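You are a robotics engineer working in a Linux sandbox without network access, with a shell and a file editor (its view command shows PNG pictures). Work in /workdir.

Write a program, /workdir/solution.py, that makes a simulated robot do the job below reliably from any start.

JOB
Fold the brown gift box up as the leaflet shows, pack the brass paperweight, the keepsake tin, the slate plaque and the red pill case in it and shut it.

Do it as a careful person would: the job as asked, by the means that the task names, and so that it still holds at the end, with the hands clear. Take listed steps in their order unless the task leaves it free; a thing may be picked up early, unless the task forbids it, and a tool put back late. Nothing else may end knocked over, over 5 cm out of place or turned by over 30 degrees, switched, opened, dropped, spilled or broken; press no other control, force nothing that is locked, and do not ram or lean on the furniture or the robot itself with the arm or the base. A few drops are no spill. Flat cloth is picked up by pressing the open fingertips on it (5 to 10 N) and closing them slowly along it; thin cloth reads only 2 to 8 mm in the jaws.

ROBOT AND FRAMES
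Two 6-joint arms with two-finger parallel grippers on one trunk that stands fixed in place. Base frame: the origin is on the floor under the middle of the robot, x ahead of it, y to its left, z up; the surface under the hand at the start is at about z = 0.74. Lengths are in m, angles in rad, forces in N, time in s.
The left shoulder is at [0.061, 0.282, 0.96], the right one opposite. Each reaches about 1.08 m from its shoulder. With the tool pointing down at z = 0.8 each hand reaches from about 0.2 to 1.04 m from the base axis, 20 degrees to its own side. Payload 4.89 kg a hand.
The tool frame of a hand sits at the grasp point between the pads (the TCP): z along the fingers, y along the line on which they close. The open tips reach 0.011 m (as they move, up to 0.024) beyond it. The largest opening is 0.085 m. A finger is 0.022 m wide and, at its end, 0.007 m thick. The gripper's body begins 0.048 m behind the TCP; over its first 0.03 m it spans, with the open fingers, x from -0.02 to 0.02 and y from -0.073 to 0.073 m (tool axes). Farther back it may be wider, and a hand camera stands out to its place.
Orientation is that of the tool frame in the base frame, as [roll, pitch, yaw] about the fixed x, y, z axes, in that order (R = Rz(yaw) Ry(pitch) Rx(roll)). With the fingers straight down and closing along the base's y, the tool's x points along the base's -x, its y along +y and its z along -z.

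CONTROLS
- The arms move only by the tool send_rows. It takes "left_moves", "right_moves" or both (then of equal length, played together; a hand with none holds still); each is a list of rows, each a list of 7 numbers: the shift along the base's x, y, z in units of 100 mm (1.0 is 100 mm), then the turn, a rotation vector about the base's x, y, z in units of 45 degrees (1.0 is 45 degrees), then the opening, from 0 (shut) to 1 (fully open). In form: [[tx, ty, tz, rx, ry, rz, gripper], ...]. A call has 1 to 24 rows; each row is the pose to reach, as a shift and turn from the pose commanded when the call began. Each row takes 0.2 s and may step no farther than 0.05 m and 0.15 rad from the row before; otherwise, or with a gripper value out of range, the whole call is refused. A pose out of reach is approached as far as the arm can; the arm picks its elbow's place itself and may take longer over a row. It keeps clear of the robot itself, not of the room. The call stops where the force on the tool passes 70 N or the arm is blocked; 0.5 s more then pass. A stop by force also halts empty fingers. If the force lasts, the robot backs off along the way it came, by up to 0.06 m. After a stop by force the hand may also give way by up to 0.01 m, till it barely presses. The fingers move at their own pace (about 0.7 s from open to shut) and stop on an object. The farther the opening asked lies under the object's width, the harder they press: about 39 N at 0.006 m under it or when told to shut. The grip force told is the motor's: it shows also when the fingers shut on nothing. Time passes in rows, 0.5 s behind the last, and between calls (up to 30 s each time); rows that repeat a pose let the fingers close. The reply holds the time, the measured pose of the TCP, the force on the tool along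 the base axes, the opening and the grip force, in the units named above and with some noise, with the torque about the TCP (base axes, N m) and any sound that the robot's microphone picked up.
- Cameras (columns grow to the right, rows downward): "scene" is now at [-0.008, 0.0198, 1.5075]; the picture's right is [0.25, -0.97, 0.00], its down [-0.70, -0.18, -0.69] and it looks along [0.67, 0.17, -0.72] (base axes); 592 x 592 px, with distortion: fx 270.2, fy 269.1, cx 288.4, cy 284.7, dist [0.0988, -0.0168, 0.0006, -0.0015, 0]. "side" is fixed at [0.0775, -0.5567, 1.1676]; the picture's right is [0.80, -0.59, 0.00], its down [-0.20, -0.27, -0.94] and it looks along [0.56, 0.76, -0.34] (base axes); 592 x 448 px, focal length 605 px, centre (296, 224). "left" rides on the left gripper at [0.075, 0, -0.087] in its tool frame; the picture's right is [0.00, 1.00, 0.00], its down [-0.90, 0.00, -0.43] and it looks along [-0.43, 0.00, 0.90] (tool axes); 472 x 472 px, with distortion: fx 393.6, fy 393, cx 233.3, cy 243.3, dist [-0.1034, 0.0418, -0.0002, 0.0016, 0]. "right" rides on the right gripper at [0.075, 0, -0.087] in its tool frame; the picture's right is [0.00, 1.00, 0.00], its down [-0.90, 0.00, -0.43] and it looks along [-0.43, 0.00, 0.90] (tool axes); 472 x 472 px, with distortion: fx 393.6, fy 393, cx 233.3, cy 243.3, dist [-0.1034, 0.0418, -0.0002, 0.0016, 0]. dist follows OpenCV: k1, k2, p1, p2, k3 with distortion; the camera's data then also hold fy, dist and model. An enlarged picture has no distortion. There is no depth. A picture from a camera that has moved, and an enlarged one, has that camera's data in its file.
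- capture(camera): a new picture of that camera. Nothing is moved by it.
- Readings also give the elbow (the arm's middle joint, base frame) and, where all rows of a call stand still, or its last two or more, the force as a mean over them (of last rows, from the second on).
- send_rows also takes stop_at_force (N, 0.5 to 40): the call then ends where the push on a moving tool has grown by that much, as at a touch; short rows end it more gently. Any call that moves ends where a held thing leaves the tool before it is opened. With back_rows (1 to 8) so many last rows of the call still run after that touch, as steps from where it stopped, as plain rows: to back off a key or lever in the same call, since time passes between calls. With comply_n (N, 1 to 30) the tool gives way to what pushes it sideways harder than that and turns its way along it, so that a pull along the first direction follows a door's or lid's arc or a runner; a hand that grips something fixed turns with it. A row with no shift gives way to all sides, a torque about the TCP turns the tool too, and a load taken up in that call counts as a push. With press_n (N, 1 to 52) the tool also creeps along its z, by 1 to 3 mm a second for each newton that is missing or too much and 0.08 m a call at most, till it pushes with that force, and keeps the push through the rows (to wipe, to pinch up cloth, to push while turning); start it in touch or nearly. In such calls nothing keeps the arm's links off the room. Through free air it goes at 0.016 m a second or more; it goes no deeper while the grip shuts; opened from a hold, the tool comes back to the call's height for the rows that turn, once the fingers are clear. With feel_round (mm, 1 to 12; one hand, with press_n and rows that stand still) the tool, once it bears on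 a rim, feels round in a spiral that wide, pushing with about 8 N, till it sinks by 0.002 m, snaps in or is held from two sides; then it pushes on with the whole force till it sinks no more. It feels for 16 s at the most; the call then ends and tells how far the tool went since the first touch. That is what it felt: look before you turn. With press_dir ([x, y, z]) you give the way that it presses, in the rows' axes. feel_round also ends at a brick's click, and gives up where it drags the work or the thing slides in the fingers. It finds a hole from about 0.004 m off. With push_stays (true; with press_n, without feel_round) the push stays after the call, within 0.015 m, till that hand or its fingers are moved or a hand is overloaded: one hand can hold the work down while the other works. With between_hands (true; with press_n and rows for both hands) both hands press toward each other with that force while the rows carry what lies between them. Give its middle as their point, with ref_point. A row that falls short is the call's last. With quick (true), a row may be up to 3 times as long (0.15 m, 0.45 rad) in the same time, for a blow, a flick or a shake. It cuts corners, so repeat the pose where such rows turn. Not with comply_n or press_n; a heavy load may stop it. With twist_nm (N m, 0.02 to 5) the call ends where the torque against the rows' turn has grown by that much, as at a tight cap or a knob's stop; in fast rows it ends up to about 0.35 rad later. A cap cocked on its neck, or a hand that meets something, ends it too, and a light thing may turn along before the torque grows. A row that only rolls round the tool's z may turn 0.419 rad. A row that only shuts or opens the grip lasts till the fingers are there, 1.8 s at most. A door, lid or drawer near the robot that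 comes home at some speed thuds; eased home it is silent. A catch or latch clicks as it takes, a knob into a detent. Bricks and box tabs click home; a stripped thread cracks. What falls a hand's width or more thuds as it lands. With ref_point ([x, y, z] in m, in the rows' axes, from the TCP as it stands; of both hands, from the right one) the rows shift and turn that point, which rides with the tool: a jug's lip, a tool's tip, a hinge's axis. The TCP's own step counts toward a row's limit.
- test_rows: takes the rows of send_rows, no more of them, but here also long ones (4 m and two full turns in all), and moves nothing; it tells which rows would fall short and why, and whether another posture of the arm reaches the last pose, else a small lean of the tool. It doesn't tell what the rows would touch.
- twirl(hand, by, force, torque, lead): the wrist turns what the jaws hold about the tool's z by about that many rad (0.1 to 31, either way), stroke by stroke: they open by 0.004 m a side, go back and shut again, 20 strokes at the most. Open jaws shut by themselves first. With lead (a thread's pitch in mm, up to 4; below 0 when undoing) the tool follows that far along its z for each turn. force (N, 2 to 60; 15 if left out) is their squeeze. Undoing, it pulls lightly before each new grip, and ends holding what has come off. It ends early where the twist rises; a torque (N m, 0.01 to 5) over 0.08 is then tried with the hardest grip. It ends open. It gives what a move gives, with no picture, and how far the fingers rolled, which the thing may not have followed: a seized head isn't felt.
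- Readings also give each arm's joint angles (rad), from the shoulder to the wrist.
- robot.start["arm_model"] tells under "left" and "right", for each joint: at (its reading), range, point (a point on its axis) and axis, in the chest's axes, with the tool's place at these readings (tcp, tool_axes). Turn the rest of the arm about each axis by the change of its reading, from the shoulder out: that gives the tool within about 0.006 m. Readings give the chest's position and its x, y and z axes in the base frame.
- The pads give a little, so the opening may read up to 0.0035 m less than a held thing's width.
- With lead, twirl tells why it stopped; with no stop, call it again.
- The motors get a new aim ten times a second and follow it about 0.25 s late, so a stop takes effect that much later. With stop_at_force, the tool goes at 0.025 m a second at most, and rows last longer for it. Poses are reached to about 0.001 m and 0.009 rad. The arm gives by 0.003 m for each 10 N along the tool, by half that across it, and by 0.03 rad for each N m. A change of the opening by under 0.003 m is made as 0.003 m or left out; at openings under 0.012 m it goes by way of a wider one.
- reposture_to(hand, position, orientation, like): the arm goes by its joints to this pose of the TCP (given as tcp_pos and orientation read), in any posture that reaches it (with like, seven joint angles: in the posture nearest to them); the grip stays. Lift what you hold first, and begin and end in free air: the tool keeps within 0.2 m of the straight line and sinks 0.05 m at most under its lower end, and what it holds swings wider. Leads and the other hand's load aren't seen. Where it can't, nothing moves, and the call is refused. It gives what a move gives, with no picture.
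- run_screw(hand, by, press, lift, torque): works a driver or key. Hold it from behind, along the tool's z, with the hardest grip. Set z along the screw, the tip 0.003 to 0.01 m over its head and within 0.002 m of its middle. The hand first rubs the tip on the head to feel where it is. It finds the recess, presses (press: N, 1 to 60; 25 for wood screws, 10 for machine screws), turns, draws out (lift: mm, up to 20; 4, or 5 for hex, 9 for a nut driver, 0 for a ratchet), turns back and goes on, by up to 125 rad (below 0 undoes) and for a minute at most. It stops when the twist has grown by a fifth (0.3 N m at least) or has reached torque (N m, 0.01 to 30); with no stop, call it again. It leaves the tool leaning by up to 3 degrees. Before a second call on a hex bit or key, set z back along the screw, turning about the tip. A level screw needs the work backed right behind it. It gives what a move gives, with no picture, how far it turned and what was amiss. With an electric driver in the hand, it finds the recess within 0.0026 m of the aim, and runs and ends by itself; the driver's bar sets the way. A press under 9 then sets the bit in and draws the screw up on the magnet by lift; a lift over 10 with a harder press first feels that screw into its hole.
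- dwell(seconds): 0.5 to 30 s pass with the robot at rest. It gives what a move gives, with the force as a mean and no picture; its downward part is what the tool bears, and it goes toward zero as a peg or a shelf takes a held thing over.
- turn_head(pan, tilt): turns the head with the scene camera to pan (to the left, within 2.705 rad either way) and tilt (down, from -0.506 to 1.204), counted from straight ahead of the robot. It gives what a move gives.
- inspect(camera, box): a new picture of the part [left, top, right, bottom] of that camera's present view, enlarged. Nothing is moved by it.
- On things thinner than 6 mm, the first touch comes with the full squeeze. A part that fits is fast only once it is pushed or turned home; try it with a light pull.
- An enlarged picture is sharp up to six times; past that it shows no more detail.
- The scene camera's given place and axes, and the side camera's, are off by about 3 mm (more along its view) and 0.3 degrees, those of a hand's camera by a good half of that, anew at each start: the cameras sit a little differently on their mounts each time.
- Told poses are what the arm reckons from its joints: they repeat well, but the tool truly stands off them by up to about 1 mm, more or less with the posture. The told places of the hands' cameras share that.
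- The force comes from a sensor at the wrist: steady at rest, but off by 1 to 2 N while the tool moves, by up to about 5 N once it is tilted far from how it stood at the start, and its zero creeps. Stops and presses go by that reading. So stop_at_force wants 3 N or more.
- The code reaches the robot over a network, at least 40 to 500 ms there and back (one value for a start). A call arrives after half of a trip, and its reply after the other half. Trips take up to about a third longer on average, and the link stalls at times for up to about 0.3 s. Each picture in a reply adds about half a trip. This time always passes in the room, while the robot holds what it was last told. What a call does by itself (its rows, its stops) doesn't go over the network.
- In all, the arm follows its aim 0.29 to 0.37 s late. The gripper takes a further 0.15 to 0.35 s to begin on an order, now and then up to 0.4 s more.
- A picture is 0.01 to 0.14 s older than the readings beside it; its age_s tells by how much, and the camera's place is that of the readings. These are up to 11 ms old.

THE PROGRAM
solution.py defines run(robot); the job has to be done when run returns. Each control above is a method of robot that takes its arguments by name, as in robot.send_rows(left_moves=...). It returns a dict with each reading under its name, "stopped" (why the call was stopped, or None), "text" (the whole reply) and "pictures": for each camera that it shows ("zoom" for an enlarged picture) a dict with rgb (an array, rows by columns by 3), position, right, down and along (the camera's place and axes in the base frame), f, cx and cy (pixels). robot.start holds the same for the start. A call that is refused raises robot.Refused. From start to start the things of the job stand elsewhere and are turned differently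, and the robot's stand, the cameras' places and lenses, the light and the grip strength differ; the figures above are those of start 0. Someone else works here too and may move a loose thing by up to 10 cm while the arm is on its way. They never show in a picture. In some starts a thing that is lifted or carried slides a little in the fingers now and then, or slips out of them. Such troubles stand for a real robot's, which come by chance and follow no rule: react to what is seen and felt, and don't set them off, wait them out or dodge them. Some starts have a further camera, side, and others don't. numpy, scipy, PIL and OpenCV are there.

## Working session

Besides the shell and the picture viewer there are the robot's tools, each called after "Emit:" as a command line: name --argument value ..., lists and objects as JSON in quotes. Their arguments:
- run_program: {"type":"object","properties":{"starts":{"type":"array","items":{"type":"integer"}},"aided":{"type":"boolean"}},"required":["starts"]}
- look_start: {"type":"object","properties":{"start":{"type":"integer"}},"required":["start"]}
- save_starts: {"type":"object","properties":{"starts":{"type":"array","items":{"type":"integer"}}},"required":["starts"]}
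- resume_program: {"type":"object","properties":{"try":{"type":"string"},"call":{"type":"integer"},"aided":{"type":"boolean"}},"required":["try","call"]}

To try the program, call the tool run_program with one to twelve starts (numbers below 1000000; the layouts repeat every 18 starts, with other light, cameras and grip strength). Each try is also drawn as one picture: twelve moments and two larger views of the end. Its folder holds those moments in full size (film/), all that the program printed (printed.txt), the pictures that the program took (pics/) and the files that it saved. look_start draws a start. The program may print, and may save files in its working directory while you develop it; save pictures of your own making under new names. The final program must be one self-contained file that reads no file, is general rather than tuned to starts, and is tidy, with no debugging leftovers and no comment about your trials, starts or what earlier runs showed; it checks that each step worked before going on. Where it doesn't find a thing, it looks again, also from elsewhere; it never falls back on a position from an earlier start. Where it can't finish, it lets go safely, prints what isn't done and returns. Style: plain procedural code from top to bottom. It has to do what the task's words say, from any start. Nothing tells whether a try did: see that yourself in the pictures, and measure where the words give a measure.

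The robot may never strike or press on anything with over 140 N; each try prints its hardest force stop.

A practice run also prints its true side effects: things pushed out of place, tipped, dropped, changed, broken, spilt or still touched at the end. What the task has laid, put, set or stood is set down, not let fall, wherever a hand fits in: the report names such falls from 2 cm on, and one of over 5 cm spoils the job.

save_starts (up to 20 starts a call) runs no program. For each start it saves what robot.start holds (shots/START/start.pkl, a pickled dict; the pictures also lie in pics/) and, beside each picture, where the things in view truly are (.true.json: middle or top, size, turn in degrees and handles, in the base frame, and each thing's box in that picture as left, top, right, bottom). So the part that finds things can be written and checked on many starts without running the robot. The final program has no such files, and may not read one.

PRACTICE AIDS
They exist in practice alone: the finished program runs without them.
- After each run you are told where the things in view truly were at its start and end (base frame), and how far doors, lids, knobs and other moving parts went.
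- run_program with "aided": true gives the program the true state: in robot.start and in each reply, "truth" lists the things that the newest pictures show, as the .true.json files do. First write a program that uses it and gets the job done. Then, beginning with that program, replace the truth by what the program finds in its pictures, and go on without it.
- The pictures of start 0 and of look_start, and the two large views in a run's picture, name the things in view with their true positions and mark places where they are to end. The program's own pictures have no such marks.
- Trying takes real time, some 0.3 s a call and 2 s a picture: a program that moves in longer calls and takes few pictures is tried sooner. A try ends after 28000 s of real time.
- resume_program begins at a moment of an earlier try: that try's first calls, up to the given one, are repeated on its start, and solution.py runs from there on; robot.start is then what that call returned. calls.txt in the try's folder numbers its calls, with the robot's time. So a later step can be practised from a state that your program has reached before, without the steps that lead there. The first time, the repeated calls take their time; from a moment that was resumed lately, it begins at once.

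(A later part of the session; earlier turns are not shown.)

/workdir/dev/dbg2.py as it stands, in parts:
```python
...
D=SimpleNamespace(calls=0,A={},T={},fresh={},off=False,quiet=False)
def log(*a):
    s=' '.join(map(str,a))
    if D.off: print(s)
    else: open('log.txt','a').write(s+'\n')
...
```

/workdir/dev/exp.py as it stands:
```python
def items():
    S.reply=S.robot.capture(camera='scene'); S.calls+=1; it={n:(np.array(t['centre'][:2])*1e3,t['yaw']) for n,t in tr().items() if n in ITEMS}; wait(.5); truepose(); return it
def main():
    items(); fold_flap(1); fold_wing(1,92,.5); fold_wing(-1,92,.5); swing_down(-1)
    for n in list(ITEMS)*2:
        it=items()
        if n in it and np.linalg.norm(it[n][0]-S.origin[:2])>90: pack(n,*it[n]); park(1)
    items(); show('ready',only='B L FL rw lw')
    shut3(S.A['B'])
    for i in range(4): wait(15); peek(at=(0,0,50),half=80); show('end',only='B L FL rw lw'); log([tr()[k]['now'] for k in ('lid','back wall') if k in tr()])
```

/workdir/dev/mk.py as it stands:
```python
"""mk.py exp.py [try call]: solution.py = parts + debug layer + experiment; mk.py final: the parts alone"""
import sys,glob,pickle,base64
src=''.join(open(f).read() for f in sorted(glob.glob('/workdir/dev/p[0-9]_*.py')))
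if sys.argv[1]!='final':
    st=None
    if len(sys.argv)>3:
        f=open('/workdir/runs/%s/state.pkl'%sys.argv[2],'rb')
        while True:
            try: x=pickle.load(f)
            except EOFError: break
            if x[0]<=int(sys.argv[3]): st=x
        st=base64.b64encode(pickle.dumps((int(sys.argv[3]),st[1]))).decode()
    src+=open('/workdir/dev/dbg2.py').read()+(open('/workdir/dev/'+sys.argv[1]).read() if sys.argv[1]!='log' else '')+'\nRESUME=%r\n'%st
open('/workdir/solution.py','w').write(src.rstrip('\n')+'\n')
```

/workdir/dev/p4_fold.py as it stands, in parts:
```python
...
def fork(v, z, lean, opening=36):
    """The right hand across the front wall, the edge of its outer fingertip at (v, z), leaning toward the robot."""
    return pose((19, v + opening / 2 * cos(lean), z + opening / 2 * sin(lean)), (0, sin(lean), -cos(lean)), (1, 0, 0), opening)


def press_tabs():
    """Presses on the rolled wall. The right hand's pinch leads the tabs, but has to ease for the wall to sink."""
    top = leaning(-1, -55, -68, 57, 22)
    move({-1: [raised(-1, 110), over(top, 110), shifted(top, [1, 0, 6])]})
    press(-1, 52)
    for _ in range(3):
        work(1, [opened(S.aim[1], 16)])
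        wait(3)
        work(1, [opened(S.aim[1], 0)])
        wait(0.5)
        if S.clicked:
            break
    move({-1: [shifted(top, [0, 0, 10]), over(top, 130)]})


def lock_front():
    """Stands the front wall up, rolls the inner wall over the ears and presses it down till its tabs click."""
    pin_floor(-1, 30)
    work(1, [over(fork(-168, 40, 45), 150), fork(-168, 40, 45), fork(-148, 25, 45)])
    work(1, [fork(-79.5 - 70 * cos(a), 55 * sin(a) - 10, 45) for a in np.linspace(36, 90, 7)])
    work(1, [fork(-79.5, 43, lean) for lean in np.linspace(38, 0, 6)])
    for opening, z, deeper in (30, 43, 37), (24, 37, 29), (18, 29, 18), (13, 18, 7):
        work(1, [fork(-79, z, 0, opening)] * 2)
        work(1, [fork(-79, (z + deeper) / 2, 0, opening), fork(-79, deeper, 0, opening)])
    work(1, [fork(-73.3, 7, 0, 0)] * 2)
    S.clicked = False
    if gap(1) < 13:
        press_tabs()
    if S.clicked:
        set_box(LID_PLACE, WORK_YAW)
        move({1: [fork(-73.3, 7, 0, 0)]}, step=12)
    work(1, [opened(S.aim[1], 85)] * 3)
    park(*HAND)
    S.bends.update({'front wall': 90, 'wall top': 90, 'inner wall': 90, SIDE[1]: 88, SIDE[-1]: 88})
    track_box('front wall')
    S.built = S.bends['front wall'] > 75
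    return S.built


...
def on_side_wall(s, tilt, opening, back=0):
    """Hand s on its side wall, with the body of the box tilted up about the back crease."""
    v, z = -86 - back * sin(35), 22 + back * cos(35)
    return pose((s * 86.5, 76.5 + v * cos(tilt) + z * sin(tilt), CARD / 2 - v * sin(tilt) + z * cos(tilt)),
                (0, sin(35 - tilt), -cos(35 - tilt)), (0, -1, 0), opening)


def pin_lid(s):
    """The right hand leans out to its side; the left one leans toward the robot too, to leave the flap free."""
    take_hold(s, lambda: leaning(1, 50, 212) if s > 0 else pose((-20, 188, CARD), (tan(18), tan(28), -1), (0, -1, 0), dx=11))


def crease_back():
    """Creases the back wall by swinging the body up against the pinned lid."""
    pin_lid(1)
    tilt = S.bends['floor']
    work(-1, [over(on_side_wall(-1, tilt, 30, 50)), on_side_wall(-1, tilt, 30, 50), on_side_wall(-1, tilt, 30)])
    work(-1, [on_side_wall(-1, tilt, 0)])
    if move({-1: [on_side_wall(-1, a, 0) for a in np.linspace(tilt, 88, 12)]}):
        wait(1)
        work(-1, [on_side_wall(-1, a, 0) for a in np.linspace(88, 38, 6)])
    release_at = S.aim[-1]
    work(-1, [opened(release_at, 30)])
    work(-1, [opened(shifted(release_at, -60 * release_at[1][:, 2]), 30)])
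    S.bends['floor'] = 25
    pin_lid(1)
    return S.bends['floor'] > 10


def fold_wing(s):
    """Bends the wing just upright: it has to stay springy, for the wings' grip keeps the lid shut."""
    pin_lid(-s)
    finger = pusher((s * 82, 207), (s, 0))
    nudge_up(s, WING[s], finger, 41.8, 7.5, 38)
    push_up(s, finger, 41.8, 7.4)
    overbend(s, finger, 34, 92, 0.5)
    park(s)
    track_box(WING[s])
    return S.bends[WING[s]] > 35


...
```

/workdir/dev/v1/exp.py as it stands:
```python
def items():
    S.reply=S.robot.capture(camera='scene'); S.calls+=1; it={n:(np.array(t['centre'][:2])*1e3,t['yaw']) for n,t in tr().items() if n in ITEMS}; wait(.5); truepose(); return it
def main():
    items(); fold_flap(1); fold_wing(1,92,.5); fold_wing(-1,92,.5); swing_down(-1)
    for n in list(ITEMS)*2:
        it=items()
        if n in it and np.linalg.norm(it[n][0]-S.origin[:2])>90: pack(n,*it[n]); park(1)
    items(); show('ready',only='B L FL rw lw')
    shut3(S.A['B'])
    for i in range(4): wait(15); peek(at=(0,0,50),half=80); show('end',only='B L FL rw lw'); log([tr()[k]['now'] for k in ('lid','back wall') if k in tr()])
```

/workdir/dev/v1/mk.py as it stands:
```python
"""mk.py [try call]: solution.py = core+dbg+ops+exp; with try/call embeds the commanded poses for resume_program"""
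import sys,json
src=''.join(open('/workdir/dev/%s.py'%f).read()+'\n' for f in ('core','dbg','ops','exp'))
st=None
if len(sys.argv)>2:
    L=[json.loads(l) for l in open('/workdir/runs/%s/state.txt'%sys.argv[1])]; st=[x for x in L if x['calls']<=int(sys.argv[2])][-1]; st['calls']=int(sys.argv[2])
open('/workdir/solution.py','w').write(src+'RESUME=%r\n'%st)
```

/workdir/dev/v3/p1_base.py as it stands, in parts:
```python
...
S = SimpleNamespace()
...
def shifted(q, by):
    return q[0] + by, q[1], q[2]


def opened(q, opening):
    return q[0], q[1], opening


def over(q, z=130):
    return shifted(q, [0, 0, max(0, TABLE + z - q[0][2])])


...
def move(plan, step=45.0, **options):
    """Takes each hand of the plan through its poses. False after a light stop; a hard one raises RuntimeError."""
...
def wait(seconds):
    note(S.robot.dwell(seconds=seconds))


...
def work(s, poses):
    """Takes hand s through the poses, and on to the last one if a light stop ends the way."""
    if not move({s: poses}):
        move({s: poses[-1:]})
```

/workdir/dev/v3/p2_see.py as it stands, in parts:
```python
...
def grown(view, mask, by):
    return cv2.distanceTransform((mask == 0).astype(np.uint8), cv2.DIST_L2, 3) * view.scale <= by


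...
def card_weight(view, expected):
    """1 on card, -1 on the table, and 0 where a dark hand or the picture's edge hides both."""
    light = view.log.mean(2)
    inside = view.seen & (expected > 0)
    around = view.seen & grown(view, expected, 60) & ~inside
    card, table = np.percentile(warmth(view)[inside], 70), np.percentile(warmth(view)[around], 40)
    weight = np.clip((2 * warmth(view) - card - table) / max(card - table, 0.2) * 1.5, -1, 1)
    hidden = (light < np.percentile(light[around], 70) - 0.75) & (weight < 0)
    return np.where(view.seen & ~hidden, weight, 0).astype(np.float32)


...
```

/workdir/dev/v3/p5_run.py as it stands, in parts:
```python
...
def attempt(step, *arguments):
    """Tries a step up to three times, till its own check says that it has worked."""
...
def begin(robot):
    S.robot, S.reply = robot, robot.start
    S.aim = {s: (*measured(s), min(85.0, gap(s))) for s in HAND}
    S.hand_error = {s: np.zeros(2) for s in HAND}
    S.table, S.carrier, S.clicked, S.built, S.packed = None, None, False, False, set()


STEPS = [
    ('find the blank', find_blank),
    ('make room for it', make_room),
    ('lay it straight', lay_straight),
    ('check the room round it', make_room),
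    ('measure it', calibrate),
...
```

Emit:
resume_program --try "045_start34" --call 179 --aided true

```text
start 34: the program ran to its end; ended at 416 s after 8 calls; force stops 0; side effects: gift box front is still touched; gift box inner is still touched; picture: runs/047_start34/film.png
truly, at the start (base frame, m): brown gift box middle [0.503, 0.222, 0.741], turned 9.0 degrees; brass paperweight middle [0.704, -0.061, 0.748], turned 73.0 degrees; brown gift box inside top [0.503, 0.224, 0.743], turned 9.0 degrees; keepsake tin middle [0.472, -0.029, 0.749], turned 177.0 degrees; slate plaque middle [0.734, 0.01, 0.748], turned 77.0 degrees; red pill case middle [0.615, -0.031, 0.748], turned -141.0 degrees; brown gift box right lid wing middle [0.57, 0.438, 0.741], turned to 0.0 degrees (shut 90.0, open 0.0); brown gift box right back ear middle [0.597, 0.341, 0.741], turned to 0.0 degrees (shut 90.0, open 0.0); brown gift box lid middle [0.471, 0.419, 0.741], turned to 0.0 degrees (shut 90.0, open 0.0); brown gift box back wall middle [0.487, 0.323, 0.741], turned to -0.0 degrees (shut 90.0, open 0.0); brown gift box right side middle [0.614, 0.24, 0.741], turned to -0.0 degrees (shut 90.0, open 0.0); brown gift box lid flap middle [0.456, 0.51, 0.741], turned to 0.0 degrees (shut 90.0, open 0.0); brown gift box left lid wing middle [0.37, 0.405, 0.741], turned to 0.0 degrees (shut 90.0, open 0.0); blue column middle [0.548, -0.36, 0.767], turned -90.0 degrees; brown gift box left back ear middle [0.376, 0.304, 0.741], turned to 0.0 degrees (shut 90.0, open 0.0); brown gift box right front ear middle [0.63, 0.139, 0.741], turned to -0.0 degrees (shut 90.0, open 0.0)
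truly, at the end (base frame, m): brown gift box middle [0.515, 0.073, 0.742], turned -89.0 degrees; brass paperweight middle [0.706, -0.142, 0.748], turned 74.0 degrees; brown gift box inside top [0.517, 0.073, 0.743], turned -89.0 degrees; keepsake tin middle [0.42, -0.2, 0.749], turned 178.0 degrees; slate plaque middle [0.555, -0.225, 0.748], turned 78.0 degrees; red pill case middle [0.647, -0.205, 0.748], turned -141.0 degrees; brown gift box front wall middle [0.438, 0.072, 0.767], turned to 89.7 degrees (shut 90.0, open 0.0); brown gift box inner wall middle [0.445, 0.072, 0.767], turned to 85.8 degrees (shut 90.0, open 0.0); brown gift box wall top middle [0.442, 0.072, 0.792], turned to 94.8 degrees (shut 90.0, open 0.0); brown gift box right front ear middle [0.442, 0.015, 0.767], turned to 89.6 degrees (shut 90.0, open 0.0); brown gift box right side middle [0.516, -0.014, 0.767], turned to 89.8 degrees (shut 90.0, open 0.0); brown gift box left side middle [0.514, 0.159, 0.767], turned to 89.8 degrees (shut 90.0, open 0.0); brown gift box left back ear middle [0.59, 0.132, 0.767], turned to 84.0 degrees (shut 90.0, open 0.0); brown gift box back wall middle [0.617, 0.074, 0.742], turned to 0.0 degrees (shut 90.0, open 0.0); brown gift box lid middle [0.714, 0.076, 0.742], turned to -0.0 degrees (shut 90.0, open 0.0); brown gift box right lid wing middle [0.719, -0.026, 0.742], turned to 0.1 degrees (shut 90.0, open 0.0)
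truly, parts that move: brown gift box right lid wing turns from 90 (shut) to 0 (open) degrees: 0 at the start, 0 to 0.1 on the way, 0.1 at the end; brown gift box right back ear turns from 90 (shut) to 0 (open) degrees: 0 at the start, 0 to 0 on the way, 0 at the end; brown gift box lid turns from 90 (shut) to 0 (open) degrees: 0 at the start, 0 to 0.1 on the way, -0 at the end; brown gift box back wall turns from 90 (shut) to 0 (open) degrees: -0 at the start, -0.4 to -0 on the way, 0 at the end; brown gift box right side turns from 90 (shut) to 0 (open) degrees: -0 at the start, -0 to 89.8 on the way, 89.8 at the end; brown gift box lid flap turns from 90 (shut) to 0 (open) degrees: 0 at the start, 0 to 0 on the way, 0 at the end; brown gift box left lid wing turns from 90 (shut) to 0 (open) degrees: 0 at the start, 0 to 0.1 on the way, 0.1 at the end; brown gift box left back ear turns from 90 (shut) to 0 (open) degrees: 0 at the start, 0 to 84.1 on the way, 84 at the end
[514.1  74.1 740. ] -89.23606000000001
tip [-55.2 -70.3  51.9] torque [-0.1  1.6  0. ]
tip [-55.2 -70.1  51.9] torque [0.4 1.3 0.1]
tip [-55.1 -68.4 103.6] torque [ 0.8  1.7 -0.1]
#180 t403 press_tabs:3 F=90 T=59 I=120 RS=88 LS=88 rf=90 lb=84 @515,73,-89 L0,-2,17 R0,1,4 
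#181 t404 press:2 L-2,2,52 R-0,1,3 
#182 t406 press_tabs:6 T=93 I=88 L1,5,52 heard: click, click 
#183 t410 w:1 T=95 I=85 RS=90 LS=90 L1,4,52 
#184 t411 press_tabs:8 L1,5,52 R-2,-3,1 
#185 t412 w:1 L2,5,51 R-3,-3,-0 
#186 t414 press_tabs:12 
#187 t416 w:1
```

```bash
cd /workdir; sed -i 's/top = leaning(-1, -55, -68, 57, 22)/top = leaning(-1, -55, -68.5, 57, 22)/' dev/p4_fold.py
for d in runs/042_* runs/045_*; do python3 - <<EOF
import re
out=[]
for l in open('$d/log.txt'):
    m=re.match(r'\s+gift#(\d+) (\S+) (\S+) (.*)',l)
    if m:
        e=re.search(r'err \[\s*(\S+)\s+(\S+)\s*\]',m[4])
        if float(m[3])<0.66 or (e and max(abs(float(e[1])),abs(float(e[2])))>8): out.append('#%s %s %s %s'%(m[1],m[2],m[3],e and e.groups()))
print('$(basename $d)',len(out),' | '.join(out)[:400])
EOF
done
```

```text
042_start22 0 
042_start23 23 #6 case 0.86 ('-12.', '4.') | #6 tin 0.93 ('-9.6', '1.3') | #6 paperweight 0.91 ('-9.3', '1.8') | #44 plaque 0.86 ('-9.1', '2.6') | #44 case 0.85 ('-10.3', '4.') | #44 tin 0.94 ('-10.9', '3.') | #44 paperweight 0.90 ('-9.7', '2.1') | #55 plaque 0.86 ('-9.1', '2.6') | #55 case 0.86 ('-11.5', '4.1') | #55 tin 0.94 ('-10.9', '3.') | #55 paperweight 0.89 ('-10.2', '3.7') | #66 plaque 0.86 ('-9.1', '2.
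042_start24 0 
042_start25 0 
042_start26 0 
042_start28 3 #6 tin 0.98 ('7.3', '-8.5') | #17 tin 0.97 ('7.3', '-8.5') | #41 tin 0.98 ('7.3', '-8.5')
042_start30 0 
042_start32 0 
042_start36 0 
042_start51 16 #6 plaque 0.77 ('12.8', '-1.1') | #6 paperweight 0.91 ('9.7', '-0.5') | #6 case 0.86 ('9.2', '0.6') | #6 tin 0.94 ('10.5', '-1.1') | #16 plaque 0.77 ('12.3', '0.5') | #16 paperweight 0.91 ('9.7', '-0.5') | #16 case 0.87 ('10.', '-0.5') | #16 tin 0.94 ('10.5', '-1.1') | #36 plaque 0.72 ('11.6', '-0.1') | #36 paperweight 0.91 ('8.9', '-0.3') | #36 case 0.87 ('10.', '-0.5') | #36 tin 0.95 ('10.5', '-
045_start21 5 #6 plaque 0.84 ('0.6', '-8.1') | #35 tin 0.96 ('0.5', '-8.7') | #35 plaque 0.69 ('-1.5', '-9.1') | #63 tin 0.96 ('0.5', '-8.7') | #63 plaque 0.70 ('0.1', '-8.7')
045_start27 5 #6 paperweight 0.92 ('8.5', '2.5') | #35 paperweight 0.91 ('8.7', '2.3') | #35 tin 0.96 ('8.1', '2.3') | #55 paperweight 0.90 ('8.7', '2.3') | #55 tin 0.96 ('8.1', '2.3')
045_start31 0 
045_start34 0 
045_start35 0 
045_start37 2 #26 case 0.83 ('-8.4', '-5.8') | #48 case 0.82 ('-8.4', '-5.8')
045_start39 0 
045_start40 12 #6 case 0.84 ('-5.3', '-9.6') | #6 tin 0.96 ('-3.1', '-8.1') | #6 plaque 0.80 ('-5.2', '-8.9') | #16 case 0.84 ('-5.3', '-9.6') | #16 tin 0.96 ('-3.1', '-8.1') | #16 plaque 0.79 ('-6.3', '-8.6') | #45 case 0.84 ('-5.3', '-9.6') | #45 paperweight 0.94 ('-6.2', '-9.') | #45 plaque 0.76 ('-5.', '-8.5') | #65 case 0.84 ('-5.3', '-9.6') | #65 paperweight 0.93 ('-6.2', '-9.') | #65 plaque 0.77 ('-5.', '
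045_start47 0 
045_start56 2 #6 case 0.86 ('-8.9', '2.3') | #12 case 0.86 ('-8.9', '2.3')
```

```bash
cd /workdir; for d in runs/045_*; do python3 - <<EOF
import re
seen={};box=[]
for l in open('$d/log.txt'):
    m=re.match(r'\s+gift#(\d+) (\S+) (\S+) \[\s*(\S+)\s+(\S+)\s*\] err \[\s*(\S+)\s+(\S+)\s*\]',l)
    if m:
        p=(round(float(m[4])-float(m[6])),round(float(m[5])-float(m[7])))
        L=seen.setdefault(m[2][:3],[])
        if not L or abs(L[-1][1]-p[0])+abs(L[-1][2]-p[1])>6: L.append((int(m[1]),*p))
    m=re.match(r'\s+fit#(\d+) (\S+) moved',l)
    if m and not box: box.append(m[2])
print('$(basename $d)'[4:],box[0],' '.join(k+':'+'>'.join('%d,%d'%x[1:] for x in v) for k,v in sorted(seen.items())))
EOF
done
```

```text
start21 671.5,163.4,115.8 cas:668,-135>694,-178>647,-248>467,13 pap:793,-126>494,62 pla:697,-46>784,-210>467,112 tin:837,-3>868,-115>439,61
start27 561.1,222.2,6.4 cas:759,-108>767,-159>470,14 pap:732,-4>865,-118>500,62 pla:594,-221>470,113 tin:593,-99>669,-148>444,62
start31 675.7,214.3,53.9 cas:531,49>551,-228>467,11 pap:750,-178>700,-236>497,60 pla:637,-86>669,-187>468,110 tin:716,-19>811,-138>443,60
start34 503.3,220.7,9.4 cas:615,-31>647,-205>469,10 pap:704,-61>706,-142>498,59 pla:734,10>555,-225>468,109 tin:472,-29>420,-200>442,60
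start35 540.0,179.6,-111.8 cas:852,-202>766,-188>468,13 pap:613,-31>534,-142>496,64 pla:725,-58>722,-153>467,112 tin:603,-154>440,63
start37 604.2,142.6,113.3 cas:813,-5>763,-158>464,12 pap:668,-202>494,61 pla:873,-203>465,111 tin:558,-143>558,-214>439,61
start39 669.9,169.7,116.2 cas:668,-135>686,-218>468,11 pap:792,-126>787,-140>722,-141>496,59 pla:697,-46>864,-130>468,112 tin:837,-3>824,-199>441,60
start40 641.6,169.1,0.8 cas:700,-221>464,10 pap:843,-82>844,-208>494,60 pla:726,-110>795,-108>789,-154>467,109 tin:502,2>438,-205>439,60
start47 600.4,230.6,-0.4 cas:743,-161>467,10 pap:488,-27>439,-203>495,60 pla:748,23>648,-168>468,109 tin:834,-32>869,-116>443,60
start56 526.2,84.6,-94.5 cas:770,-308>464,15 pap:603,-203>494,62 pla:695,-198>464,115 tin:497,-188>439,64
```

```bash
cd /workdir; grep -h 'heard' runs/045_*/log.txt | awk '{print $3}' | sort | uniq -c; awk '/== shut/{p=1} p' runs/045_start35/log.txt | cut -c1-170; grep -h 'heard' runs/045_*/log.txt | grep -v press_tabs | cut -c1-220
```

```text
      9 press_tabs:6
      1 press_tabs:7
== shut  #285
#286 t611 guide_lid:4 R1,-3,2 
#287 t612 guide_lid:5 B=44 rw=92 lw=91 L-6,-1,1 R8,-3,1 
#288 t614 guide_lid:7 rb=90 lb=90 L=24 rw=94 @460,62,-90 L-5,-0,1 R7,-2,1 
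#289 t617 guide_lid:8 L=67 L-4,-1,2 R7,-2,2 
#290 t619 guide_lid:10 rw=88 lw=88 @460,60,-90 
#291 t621 guide_lid:12 
#292 t623 tuck_flap:2 FL=110 L2,-3,0 
#293 t624 tuck_flap:3 L=80 FL=100 @464,59,-92 L2,-2,0 R-1,-1,4 
#294 t626 tuck_flap:4 FL=94 R1,-1,2 
#295 t628 shut:7 L=92 R0,-2,3 
#296 t639 shut:8 
#297 t640 shut:9 
#298 t642 shut:10 B=90 
#299 t647 shut:11 R1,-2,1 
  fit#300 463.5,57.5,-92.3 moved [-1.  -5.5 -1.9] a=0.86 err [ 0.9 -0.9] 0.1 L=92(92.3) B=88(89.8)
#301 t650 park:5 
#302 t651 let_go:5 
#303 t652 let_go:6 
#304 t653 park:5 
```

View /workdir/runs/045_start35/film.png

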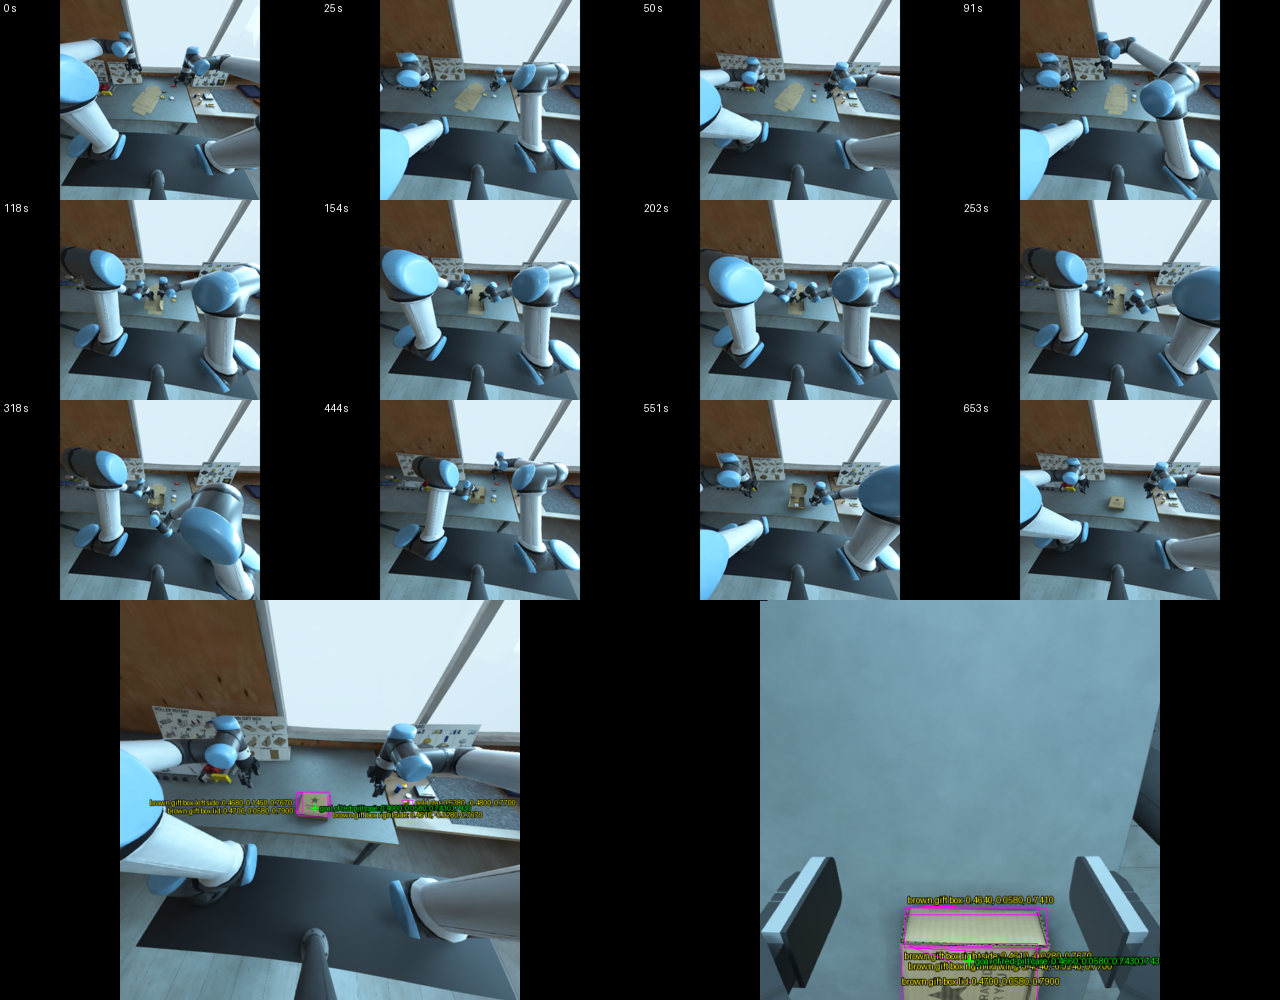

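```bash
cd /workdir; python3 - <<'EOF'
import re,glob,collections,numpy as np
R=collections.OrderedDict()
for d in sorted(glob.glob('runs/042_*')+glob.glob('runs/045_*')):
    step='';k=0
    for l in open(d+'/log.txt'):
        if l.startswith('=='): step=''.join(l.split()[1:-1]).replace(',)',')');k=0
        m=re.match(r'\s+fit#(\d+).* a=(\S+) err \[\s*(\S+)\s+(\S+)\s*\] (\S+)(.*)',l)
        if m:
            k+=1
            b=re.findall(r'(\w+)=(-?\d+)\((\S+)\)',m[6])
            R.setdefault((step,k if step!='lay_straight' else 0),[]).append((float(m[2]),float(m[3]),float(m[4]),float(m[5]),b,d[5:]))
for k,v in R.items():
    a=np.array([x[:4] for x in v])
    bs=collections.defaultdict(list)
    for x in v:
        for n,f,t in x[4]: bs[n].append((float(f),float(t) if t!='None' else np.nan))
    print('%-18s %d n=%d a %.2f/%.2f  u %.1f±%.1f v %.1f±%.1f yaw %.1f'%(k[0],k[1],len(v),a[:,0].min(),a[:,0].mean(),a[:,1].mean(),a[:,1].std(),a[:,2].mean(),a[:,2].std(),abs(a[:,3]).max()),*['%s %d..%d(%.0f)'%(n,min(x[0] for x in b),max(x[0] for x in b),np.nanmean([x[1] for x in b]+[np.nan])) for n,b in bs.items()])
EOF
```

```text
find_blank         1 n=20 a 0.74/0.90  u 0.7±3.3 v -0.9±5.6 yaw 0.6
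lay_straight       0 n=95 a 0.75/0.88  u 1.6±3.5 v -0.5±4.3 yaw 0.5
calibrate          1 n=20 a 0.76/0.90  u 0.7±3.6 v -0.5±4.7 yaw 0.8
calibrate          2 n=20 a 0.81/0.89  u 0.9±1.4 v 0.3±1.7 yaw 0.8
calibrate          3 n=20 a 0.82/0.91  u -1.2±1.8 v -0.9±1.5 yaw 0.7
fold_side(1)       1 n=20 a 0.86/0.87  u -0.0±0.6 v -0.3±0.8 yaw 0.7
fold_side(1)       2 n=20 a 0.86/0.87  u -0.1±0.6 v -0.2±0.8 yaw 0.7
fold_side(1)       3 n=20 a 0.85/0.86  u -0.1±0.5 v -0.1±0.8 yaw 0.6 RS 87..88(86)
fold_side(-1)      1 n=20 a 0.89/0.91  u -0.2±0.5 v -0.2±0.7 yaw 0.6
fold_side(-1)      2 n=20 a 0.89/0.91  u -0.3±0.5 v -0.1±0.7 yaw 0.7 LS 86..88(86)
fold_ears(-1)      1 n=20 a 0.90/0.91  u -0.3±0.6 v -0.0±0.8 yaw 0.7
fold_ears(-1)      2 n=20 a 0.78/0.85  u 0.7±1.7 v -2.1±1.4 yaw 0.4
fold_ears(1)       1 n=20 a 0.86/0.89  u 0.0±0.5 v 0.1±0.8 yaw 0.6
fold_ears(1)       2 n=20 a 0.60/0.70  u 1.2±1.4 v -0.0±1.8 yaw 1.4
curl_front         1 n=20 a 0.85/0.88  u -0.2±0.6 v 0.1±0.8 yaw 0.7
curl_front         2 n=20 a 0.85/0.88  u -0.4±0.6 v 0.2±0.8 yaw 1.0 I 78..136(75)
lift_front         1 n=20 a 0.84/0.88  u -0.4±0.7 v 0.3±0.9 yaw 1.0
lift_front         2 n=20 a 0.84/0.87  u -0.5±0.6 v 0.1±0.9 yaw 1.1 F 36..38(37)
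lock_front         1 n=20 a 0.84/0.87  u -0.5±0.7 v 0.1±0.8 yaw 1.1
lock_front         2 n=20 a 0.85/0.88  u -0.8±0.7 v -0.4±0.8 yaw 1.2 F 82..140(nan)
crease_back        1 n=20 a 0.85/0.88  u -0.9±0.7 v -0.3±0.8 yaw 0.8 B 0..0(0)
crease_back        2 n=20 a 0.85/0.88  u -0.8±0.5 v -0.5±0.8 yaw 0.9 B 0..0(0)
crease_back        3 n=20 a 0.86/0.89  u -0.3±0.5 v -0.5±1.0 yaw 0.6 B 0..36(32)
fold_wing(-1)      1 n=20 a 0.88/0.89  u -0.3±0.6 v -0.5±0.8 yaw 0.7 B 20..36(34)
fold_wing(-1)      2 n=20 a 0.87/0.89  u -0.5±0.7 v -0.9±0.9 yaw 0.5 lw 52..56(52)
fold_wing(1)       1 n=20 a 0.77/0.79  u -0.3±0.8 v -0.8±0.9 yaw 0.6 B 20..36(34)
fold_wing(1)       2 n=20 a 0.77/0.79  u -0.5±0.7 v -0.8±0.9 yaw 0.5 rw 50..56(52)
fold_flap          1 n=20 a 0.77/0.79  u -0.4±0.7 v -0.7±0.8 yaw 0.5 B 20..36(34)
fold_flap          2 n=20 a 0.62/0.75  u 1.4±1.9 v -0.5±2.0 yaw 1.0 FL 89..171(97)
lower_body         1 n=20 a 0.84/0.89  u -0.2±0.8 v -1.1±1.1 yaw 1.1 B 0..36(nan)
pack               1 n=20 a 0.84/0.89  u -0.3±0.7 v -1.2±1.2 yaw 1.2 B 22..36(nan)
pack               2 n=20 a 0.84/0.89  u -0.5±0.7 v -1.2±1.1 yaw 0.8 B 22..36(34)
pack               3 n=20 a 0.83/0.89  u -0.4±0.8 v -1.2±1.2 yaw 0.8 B 22..36(34)
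pack               4 n=20 a 0.84/0.89  u -0.5±0.7 v -1.2±1.0 yaw 0.8 B 23..36(35)
pack               5 n=20 a 0.83/0.89  u -0.6±0.7 v -1.3±1.2 yaw 0.8 B 23..36(34)
pack               6 n=20 a 0.84/0.89  u -0.6±0.7 v -1.2±1.2 yaw 1.2 B 23..36(35)
pack               7 n=5 a 0.84/0.88  u -0.2±0.8 v -1.3±0.8 yaw 0.6 B 23..36(22)
pack               8 n=1 a 0.91/0.91  u -1.1±0.0 v -0.7±0.0 yaw 0.4 B 23..23(22)
pack               9 n=1 a 0.91/0.91  u -1.2±0.0 v -1.0±0.0 yaw 0.4 B 23..23(nan)
shut               1 n=20 a 0.65/0.77  u 2.5±2.7 v -0.2±2.2 yaw 1.0 L 81..93(92) B 86..98(90)
crease_back        4 n=1 a 0.87/0.87  u -1.7±0.0 v -0.4±0.0 yaw 0.4 B 0..0(0)
crease_back        5 n=1 a 0.88/0.88  u -1.3±0.0 v 1.4±0.0 yaw 0.1 B 34..34(34)
fold_flap          3 n=10 a 0.77/0.78  u 0.8±0.7 v -2.0±1.0 yaw 0.8<stdin>:17: RuntimeWarning: Mean of empty slice
```

```bash
cd /workdir; python3 - <<'EOF'
p='dev/p4_fold.py'; s=open(p).read()
old=s[s.index('def crease_back():'):s.index('def fold_wing(s):')]
new='''def swing_body():
    """Takes the body by its left wall, swings it up against the pinned lid and lets it go again."""
    tilt = S.bends['floor']
    work(-1, [over(on_side_wall(-1, tilt, 30, 50)), on_side_wall(-1, tilt, 30, 50), on_side_wall(-1, tilt, 30)])
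    work(-1, [on_side_wall(-1, tilt, 0)])
    if move({-1: [on_side_wall(-1, a, 0) for a in np.linspace(tilt, 88, 12)]}):
        wait(1)
        work(-1, [on_side_wall(-1, a, 0) for a in np.linspace(88, 38, 6)])
    release_at = S.aim[-1]
    work(-1, [opened(release_at, 30)])
    work(-1, [opened(shifted(release_at, -60 * release_at[1][:, 2]), 30)])
    S.bends['floor'] = 25


def crease_back():
    """Creases the back wall, and does so anew if the wall has slipped from the fingers too early."""
    pin_lid(1)
    for _ in range(3):
        if S.bends['floor'] < 27:
            swing_body()
            pin_lid(1)
    return S.bends['floor'] > 10


'''
s=s.replace(old,new)
s=s.replace('''    work(1, [fork(-73.3, 7, 0, 0)] * 2)
    S.clicked = False
''','''    work(1, [fork(-73.3, 7, 0, 0)] * 2)
''')
s=s.replace('''    S.built = S.bends['front wall'] > 75
    return S.built
''','''    S.built = S.clicked and S.bends['front wall'] > 65
    if S.built:
        S.bends['front wall'] = 90
    return S.built
''')
open(p,'w').write(s)
p='dev/p2_see.py'; s=open(p).read()
s=s.replace('''    around = view.seen & grown(view, expected, 60) & ~inside
''','''    around = view.seen & grown(view, expected, 60) & ~inside
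    if not inside.any() or not around.any():
        raise RuntimeError('the box is out of view')
''')
open(p,'w').write(s)
EOF
awk '/== crease_back/{p=1} /== fold_wing/{p=0} p' runs/042_start22/log.txt | cut -c1-150; grep -n "bends\['floor'\]\|'floor'" dev/p4_fold.py
```

```text
== crease_back  #178
#179 t393 take_hold:5 
  fit#180 469.2,60.0,-90.2 moved [-0.2  0.   0. ] a=0.90 err [-1.5 -0.6] -0.3 B=0(-0.0) B=0(-0.0)
#181 t396 take_hold:8 
#182 t397 press:2 R-0,0,27 
  fit#183 469.2,60.0,-90.2 moved [0. 0. 0.] a=0.89 err [-1.3 -0.6] -0.2 B=0(-0.0)
#184 t402 crease_back:4 g30/0 R-1,2,31 
#185 t403 crease_back:5 g3/0 R-1,3,30 
#186 t406 crease_back:6 LS=90 rb=88 lb=88 L=6 tilt70 g3/0 L-0,-5,3 R-2,2,31 
#187 t408 crease_back:7 g3/0 L-0,-5,2 R-1,2,30 
#188 t411 crease_back:8 B=20 lb=84 L=2 tilt22 g3/0 L-1,3,-1 R-1,1,31 
#189 t413 crease_back:10 L=0 g30/0 R-1,2,31 
#190 t415 crease_back:11 rb=85 g30/0 R-1,2,30 
#191 t418 park:5 R-1,1,31 
  fit#192 469.2,60.0,-90.2 moved [0. 0. 0.] a=0.89 err [-1.  -0.4] -0.2 B=20(20.3)
6:    loose = ['floor', 'back wall'] if S.built else []
209:    tilt = S.bends['floor']
218:    S.bends['floor'] = 25
225:        if S.bends['floor'] < 27:
228:    return S.bends['floor'] > 10
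268:    S.bends['floor'], S.bends['back wall'] = 0, S.bends['floor'] + S.bends['back wall']
269:    track_box('back wall', 'floor')
270:    return S.bends['floor'] < 5
```

```bash
cd /workdir; cat > dev/e23.py <<'EOF'
def run(robot):
    begin(robot)
    for st in STEPS[12:]: attempt(*st[1:])
    log({k:v['now'] for k,v in D.T.items() if 'now' in v})
EOF
python3 dev/mk.py e23.py 042_start22 191; sed -n 190,193p runs/042_start22/calls.txt
```

```text
190 414.6 s send_rows
191 417.9 s send_rows
192 418.0 s inspect
193 418.4 s inspect
```

Emit:
resume_program --try "042_start22" --call 191 --aided true

```text
start 22: the program ran to its end; ended at 716 s after 150 calls; force stops 0; side effects: none; picture: runs/048_start22/film.png
truly, at the start (base frame, m): brown gift box middle [0.645, 0.179, 0.741], turned 1.0 degrees; brass paperweight middle [0.843, -0.082, 0.748], turned 97.0 degrees; brown gift box inside top [0.645, 0.181, 0.743], turned 1.0 degrees; keepsake tin middle [0.502, 0.002, 0.749], turned -24.0 degrees; slate plaque middle [0.726, -0.11, 0.748], turned -36.0 degrees; red pill case middle [0.7, -0.221, 0.748], turned 68.0 degrees; brown gift box left back ear middle [0.531, 0.279, 0.741], turned to 0.0 degrees (shut 90.0, open 0.0); brown gift box left side middle [0.533, 0.177, 0.741], turned to -0.0 degrees (shut 90.0, open 0.0); brown gift box back wall middle [0.643, 0.281, 0.741], turned to -0.0 degrees (shut 90.0, open 0.0); brown gift box left lid wing middle [0.54, 0.38, 0.741], turned to 0.0 degrees (shut 90.0, open 0.0); blue column middle [0.598, -0.46, 0.767], turned -90.0 degrees; brown gift box lid middle [0.642, 0.378, 0.741], turned to 0.0 degrees (shut 90.0, open 0.0); brown gift box left front ear middle [0.535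, 0.074, 0.741], turned to -0.0 degrees (shut 90.0, open 0.0); gold star middle [0.488, -0.48, 0.77], turned -90.0 degrees; brown gift box right back ear middle [0.755, 0.283, 0.741], turned to 0.0 degrees (shut 90.0, open 0.0); brown gift box front wall middle [0.647, 0.077, 0.741], turned to -0.0 degrees (shut 90.0, open 0.0)
truly, at the end (base frame, m): brown gift box middle [0.464, 0.055, 0.741], turned -92.0 degrees; brass paperweight middle [0.493, 0.055, 0.751], turned 15.0 degrees; brown gift box inside top [0.466, 0.055, 0.743], turned -92.0 degrees; keepsake tin middle [0.438, 0.057, 0.752], turned -120.0 degrees; slate plaque middle [0.465, 0.107, 0.751], turned -2.0 degrees; red pill case middle [0.461, 0.007, 0.751], turned -3.0 degrees; brown gift box right side middle [0.461, -0.032, 0.767], turned to 89.5 degrees (shut 90.0, open 0.0); brown gift box right lid wing middle [0.463, -0.028, 0.77], turned to 87.9 degrees (shut 90.0, open 0.0); brown gift box right back ear middle [0.535, -0.006, 0.767], turned to 90.0 degrees (shut 90.0, open 0.0); brown gift box right front ear middle [0.388, 0.0, 0.767], turned to 89.6 degrees (shut 90.0, open 0.0); gold star middle [0.488, -0.48, 0.77], turned -90.0 degrees; blue column middle [0.598, -0.46, 0.767], turned -90.0 degrees; brown gift box lid middle [0.468, 0.055, 0.789], turned to 92.0 degrees (shut 90.0, open 0.0); brown gift box wall top middle [0.39, 0.058, 0.793], turned to 89.4 degrees (shut 90.0, open 0.0); brown gift box back wall middle [0.54, 0.052, 0.767], turned to 90.5 degrees (shut 90.0, open 0.0); brown gift box lid flap middle [0.399, 0.057, 0.765], turned to 92.9 degrees (shut 90.0, open 0.0)
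truly, parts that move: brown gift box left back ear turns from 90 (shut) to 0 (open) degrees: 0 at the start, -27.9 to 145.4 on the way, 90 at the end; brown gift box left side turns from 90 (shut) to 0 (open) degrees: -0 at the start, -0 to 146.5 on the way, 89.5 at the end; brown gift box back wall turns from 90 (shut) to 0 (open) degrees: -0 at the start, -0.2 to 90.5 on the way, 90.5 at the end; brown gift box left lid wing turns from 90 (shut) to 0 (open) degrees: 0 at the start, 0 to 94.4 on the way, 87.6 at the end; brown gift box lid turns from 90 (shut) to 0 (open) degrees: 0 at the start, 0 to 92 on the way, 92 at the end; brown gift box left front ear turns from 90 (shut) to 0 (open) degrees: -0 at the start, -27.9 to 144.2 on the way, 89.6 at the end; brown gift box right back ear turns from 90 (shut) to 0 (open) degrees: 0 at the start, -27.1 to 145.3 on the way, 90 at the end; brown gift box front wall turns from 90 (shut) to 0 (open) degrees: -0 at the start, -0 to 90.5 on the way, 89.4 at the end
```

```bash
cd /workdir; awk '/== crease_back/{p=1} /== fold_wing/{p=0} p' runs/048_start22/log.txt | cut -c1-150; python3 dev/sum.py 048; tail -1 runs/048_start22/log.txt; awk '/== pack/{p=1} /== shut/{p=0} p' runs/048_start22/log.txt | grep -E '!!|gift#' | cut -c1-140 | tail -14
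```

```text
== crease_back  #191
  fit#192 469.5,59.8,-90.2 moved [ 0.2 -0.2  0. ] a=0.89 err [-0.7 -0.1] -0.2 B=20(20.3)
#193 t422 swing_body:3 F=89 T=90 I=90 B=20 LS=90 lf=90 lb=84 @470,59,-90 tilt20 R-1,2,31 
#194 t424 swing_body:4 R-1,2,31 
#195 t427 swing_body:5 rb=89 lb=89 tilt87 L-1,-5,2 R-1,2,30 
#196 t429 swing_body:6 L-1,-5,2 R-1,2,30 
#197 t432 swing_body:7 rb=85 lb=85 tilt39 R-1,2,31 
#198 t433 swing_body:9 tilt35 R-1,2,30 
#199 t434 swing_body:10 B=34 R-1,2,30 
#200 t438 park:5 RS=89 R-1,2,30 
  fit#201 467.5,59.0,-89.9 moved [-2.  -0.8  0.3] a=0.88 err [-0.  -2.1] 0.1 B=36(34.5)
048_start22 max34 #236 nudge_up:9 | pack slip@#274carry:4 || 
{'right lid wing': 87.9, 'lid': 92.0, 'lid flap': 92.9, 'back wall': 90.5, 'right back ear': 90.0, 'left lid wing': 87.6, 'left back ear': 90.0, 'right side': 89.5, 'left side': 89.5, 'right front ear': 89.6, 'left front ear': 89.6, 'inner wall': 89.8, 'wall top': 89.4, 'front wall': 89.4}
#288 t605 set_down:5 !!stopped in row 1 (right hand): the force on the tool changed by as much as was asked; the  
  gift#292 plaque 0.77 [ 770. -155.] err [-0.9 -0.6] 1.0 z8
  gift#299 tin 0.89 [442.  60.] err [0.8 0.1] -0.0 z12
  gift#299 plaque 0.73 [ 831. -189.] err [-1.1  1. ] -2.0 z8
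  gift#299 case 0.85 [ 698. -220.] err [-2.   1.4] -2.0 z8
  gift#299 paperweight 0.89 [496.  58.] err [ 0.9 -0.7] -0.0 z11
  gift#302 plaque 0.81 [ 831. -191.] err [-0.5 -1. ] 0.0 z8
#309 t644 set_down:5 !!stopped in row 1 (right hand): the force on the tool changed by as much as was asked; the  
  gift#313 case 0.89 [ 701. -223.] err [ 0.6 -2.2] 0.0 z8
#320 t665 set_down:5 !!stopped in row 1 (right hand): the force on the tool changed by as much as was asked; the  
  gift#324 tin 0.92 [443.  61.] err [2.4 0.6] -0.0 z12
  gift#324 plaque 0.90 [466. 111.] err [0.4 0.1] 0.0 z11
  gift#324 case 0.85 [465.  10.] err [0.4 0.5] 1.0 z11
  gift#324 paperweight 0.89 [496.  58.] err [ 0.9 -0.7] -0.0 z11
```

```bash
cd /workdir; awk '/== pack/{p=1} /== shut/{p=0} p' runs/048_start22/log.txt | sed -n '8,48p' | cut -c1-150
```

```text
#256 t550 pick_up:7 g85/58 
  gift#257 paperweight 0.93 [ 866. -113.] err [-0.9  0.2] 0.0 z8
#258 t552 pick_up:16 g85/58 
#259 t554 pick_up:17 g85/58 
#260 t556 pick_up:19 g85/42 
#261 t559 carry:4 g85/42 R-1,1,-2 
  fit#262 464.0,59.5,-90.6 moved [ 0.  -0.2  0. ] a=0.90 err [-0.6 -2.3] -0.5 B=36(35.1)
#263 t563 carry:4 g85/42 
#264 t565 set_down:5 !!stopped in row 1 (right hand): the force on the tool changed by as much as was asked; the  
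#265 t566 release:1 
#266 t568 release:2 
#267 t571 pick_up:7 g85/66 
  gift#268 tin 0.92 [ 467. -214.] err [-0.6 -1.4] 0.0 z9
#269 t573 pick_up:16 g85/66 
#270 t575 pick_up:17 g85/66 
#271 t577 pick_up:19 g85/49 
#272 t578 carry:4 g85/49 
  fit#273 464.0,59.5,-90.6 moved [0. 0. 0.] a=0.89 err [-0.6 -2.3] -0.5 B=36(35.1)
#274 t581 carry:4 g85/39 !!stopped in row 6 (right hand): the held thing left the tool; the commanded pose is now the 
#275 t582 release:1 
#276 t583 release:2 
#277 t586 stand_back:2 
  gift#278 tin 0.94 [456. -91.] err [-0.7  1. ] 0.0 z9
  gift#278 plaque 0.82 [ 770. -153.] err [-1.5  1.5] -1.0 z8
  gift#278 case 0.86 [ 698. -220.] err [-2.   1.4] -2.0 z8
  gift#278 paperweight 0.89 [496.  58.] err [ 0.9 -0.7] -0.0 z11
  fit#279 463.8,60.0,-90.6 moved [-0.2  0.5  0. ] a=0.90 err [-1.2 -2.3] -0.6 B=36(None)
#280 t592 pick_up:7 g85/66 
  gift#281 tin 0.93 [456. -93.] err [-0.8 -1.3] 0.0 z9
#282 t594 pick_up:16 g85/66 
#283 t595 pick_up:17 g85/66 
#284 t598 pick_up:19 g85/49 
#285 t599 carry:4 g85/49 
  fit#286 463.8,59.8,-90.6 moved [ 0.  -0.2  0. ] a=0.90 err [-0.9 -2.5] -0.5 B=36(35.1)
#287 t603 carry:4 g85/49 
#288 t605 set_down:5 !!stopped in row 1 (right hand): the force on the tool changed by as much as was asked; the  
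#289 t607 release:1 
#290 t608 release:2 
#291 t612 pick_up:7 g85/66 
  gift#292 plaque 0.77 [ 770. -155.] err [-0.9 -0.6] 1.0 z8
#293 t614 pick_up:16 g85/66 
```

```bash
cd /workdir; awk '/#291 /{p=1} /#303 /{p=0} p' runs/048_start22/log.txt | cut -c1-150; ls runs/048_start22/pics | tail -30 | tr '\n' ' '
```

```text
#291 t612 pick_up:7 g85/66 
  gift#292 plaque 0.77 [ 770. -155.] err [-0.9 -0.6] 1.0 z8
#293 t614 pick_up:16 g85/66 
#294 t615 pick_up:17 g85/67 R0,-1,6 
#295 t617 pick_up:19 g85/42 
#296 t618 release:1 
#297 t620 release:2 
#298 t623 stand_back:2 
  gift#299 tin 0.89 [442.  60.] err [0.8 0.1] -0.0 z12
  gift#299 plaque 0.73 [ 831. -189.] err [-1.1  1. ] -2.0 z8
  gift#299 case 0.85 [ 698. -220.] err [-2.   1.4] -2.0 z8
  gift#299 paperweight 0.89 [496.  58.] err [ 0.9 -0.7] -0.0 z11
  fit#300 463.8,59.8,-90.6 moved [0. 0. 0.] a=0.90 err [-1.  -2.3] -0.6 B=37(None)
#301 t630 pick_up:7 g85/66 
  gift#302 plaque 0.81 [ 831. -191.] err [-0.5 -1. ] 0.0 z8
318_zoom.json 318_zoom.png 323_zoom.json 323_zoom.png 324_zoom.json 324_zoom.png 326_right.json 326_right.png 331_zoom.json 331_zoom.png 338_right.json 338_right.png 345_zoom.json 345_zoom.png 346_zoom.json 346_zoom.png 348_right.json 348_right.png 354_zoom.json 354_zoom.png 360_right.json 360_right.png 365_zoom.json 365_zoom.png 371_zoom.json 371_zoom.png 372_zoom.json 372_zoom.png 389_right.json 389_right.png 
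```

```bash
cd /workdir; python3 dev/mk.py final; cp solution.py dev/good_049.py; cp dev/p[0-9]_*.py dev/v3/; python3 -m pyflakes solution.py 2>&1 | head; wc solution.py; awk 'length>130' solution.py | wc -l; grep -nE 'open\(|truth|pickle|start [0-9]|run [0-9]|trial|TODO|debug' solution.py; grep -n 'print' solution.py
```

```text
python3.13: No module named pyflakes
 1170  6851 49112 solution.py
1
332:                trial = score(values + step)
333:                if trial > best:
334:                    values, best = values + step, trial
1123:            print(f'{step.__name__}: {trouble}')
1166:        print(f'The hands could not be drawn back: {trouble}')
1168:        print('Not done: ' + ', '.join(step[0] for step in STEPS[done:]) + '.')
1170:        print('The box is folded, packed and shut.')
```

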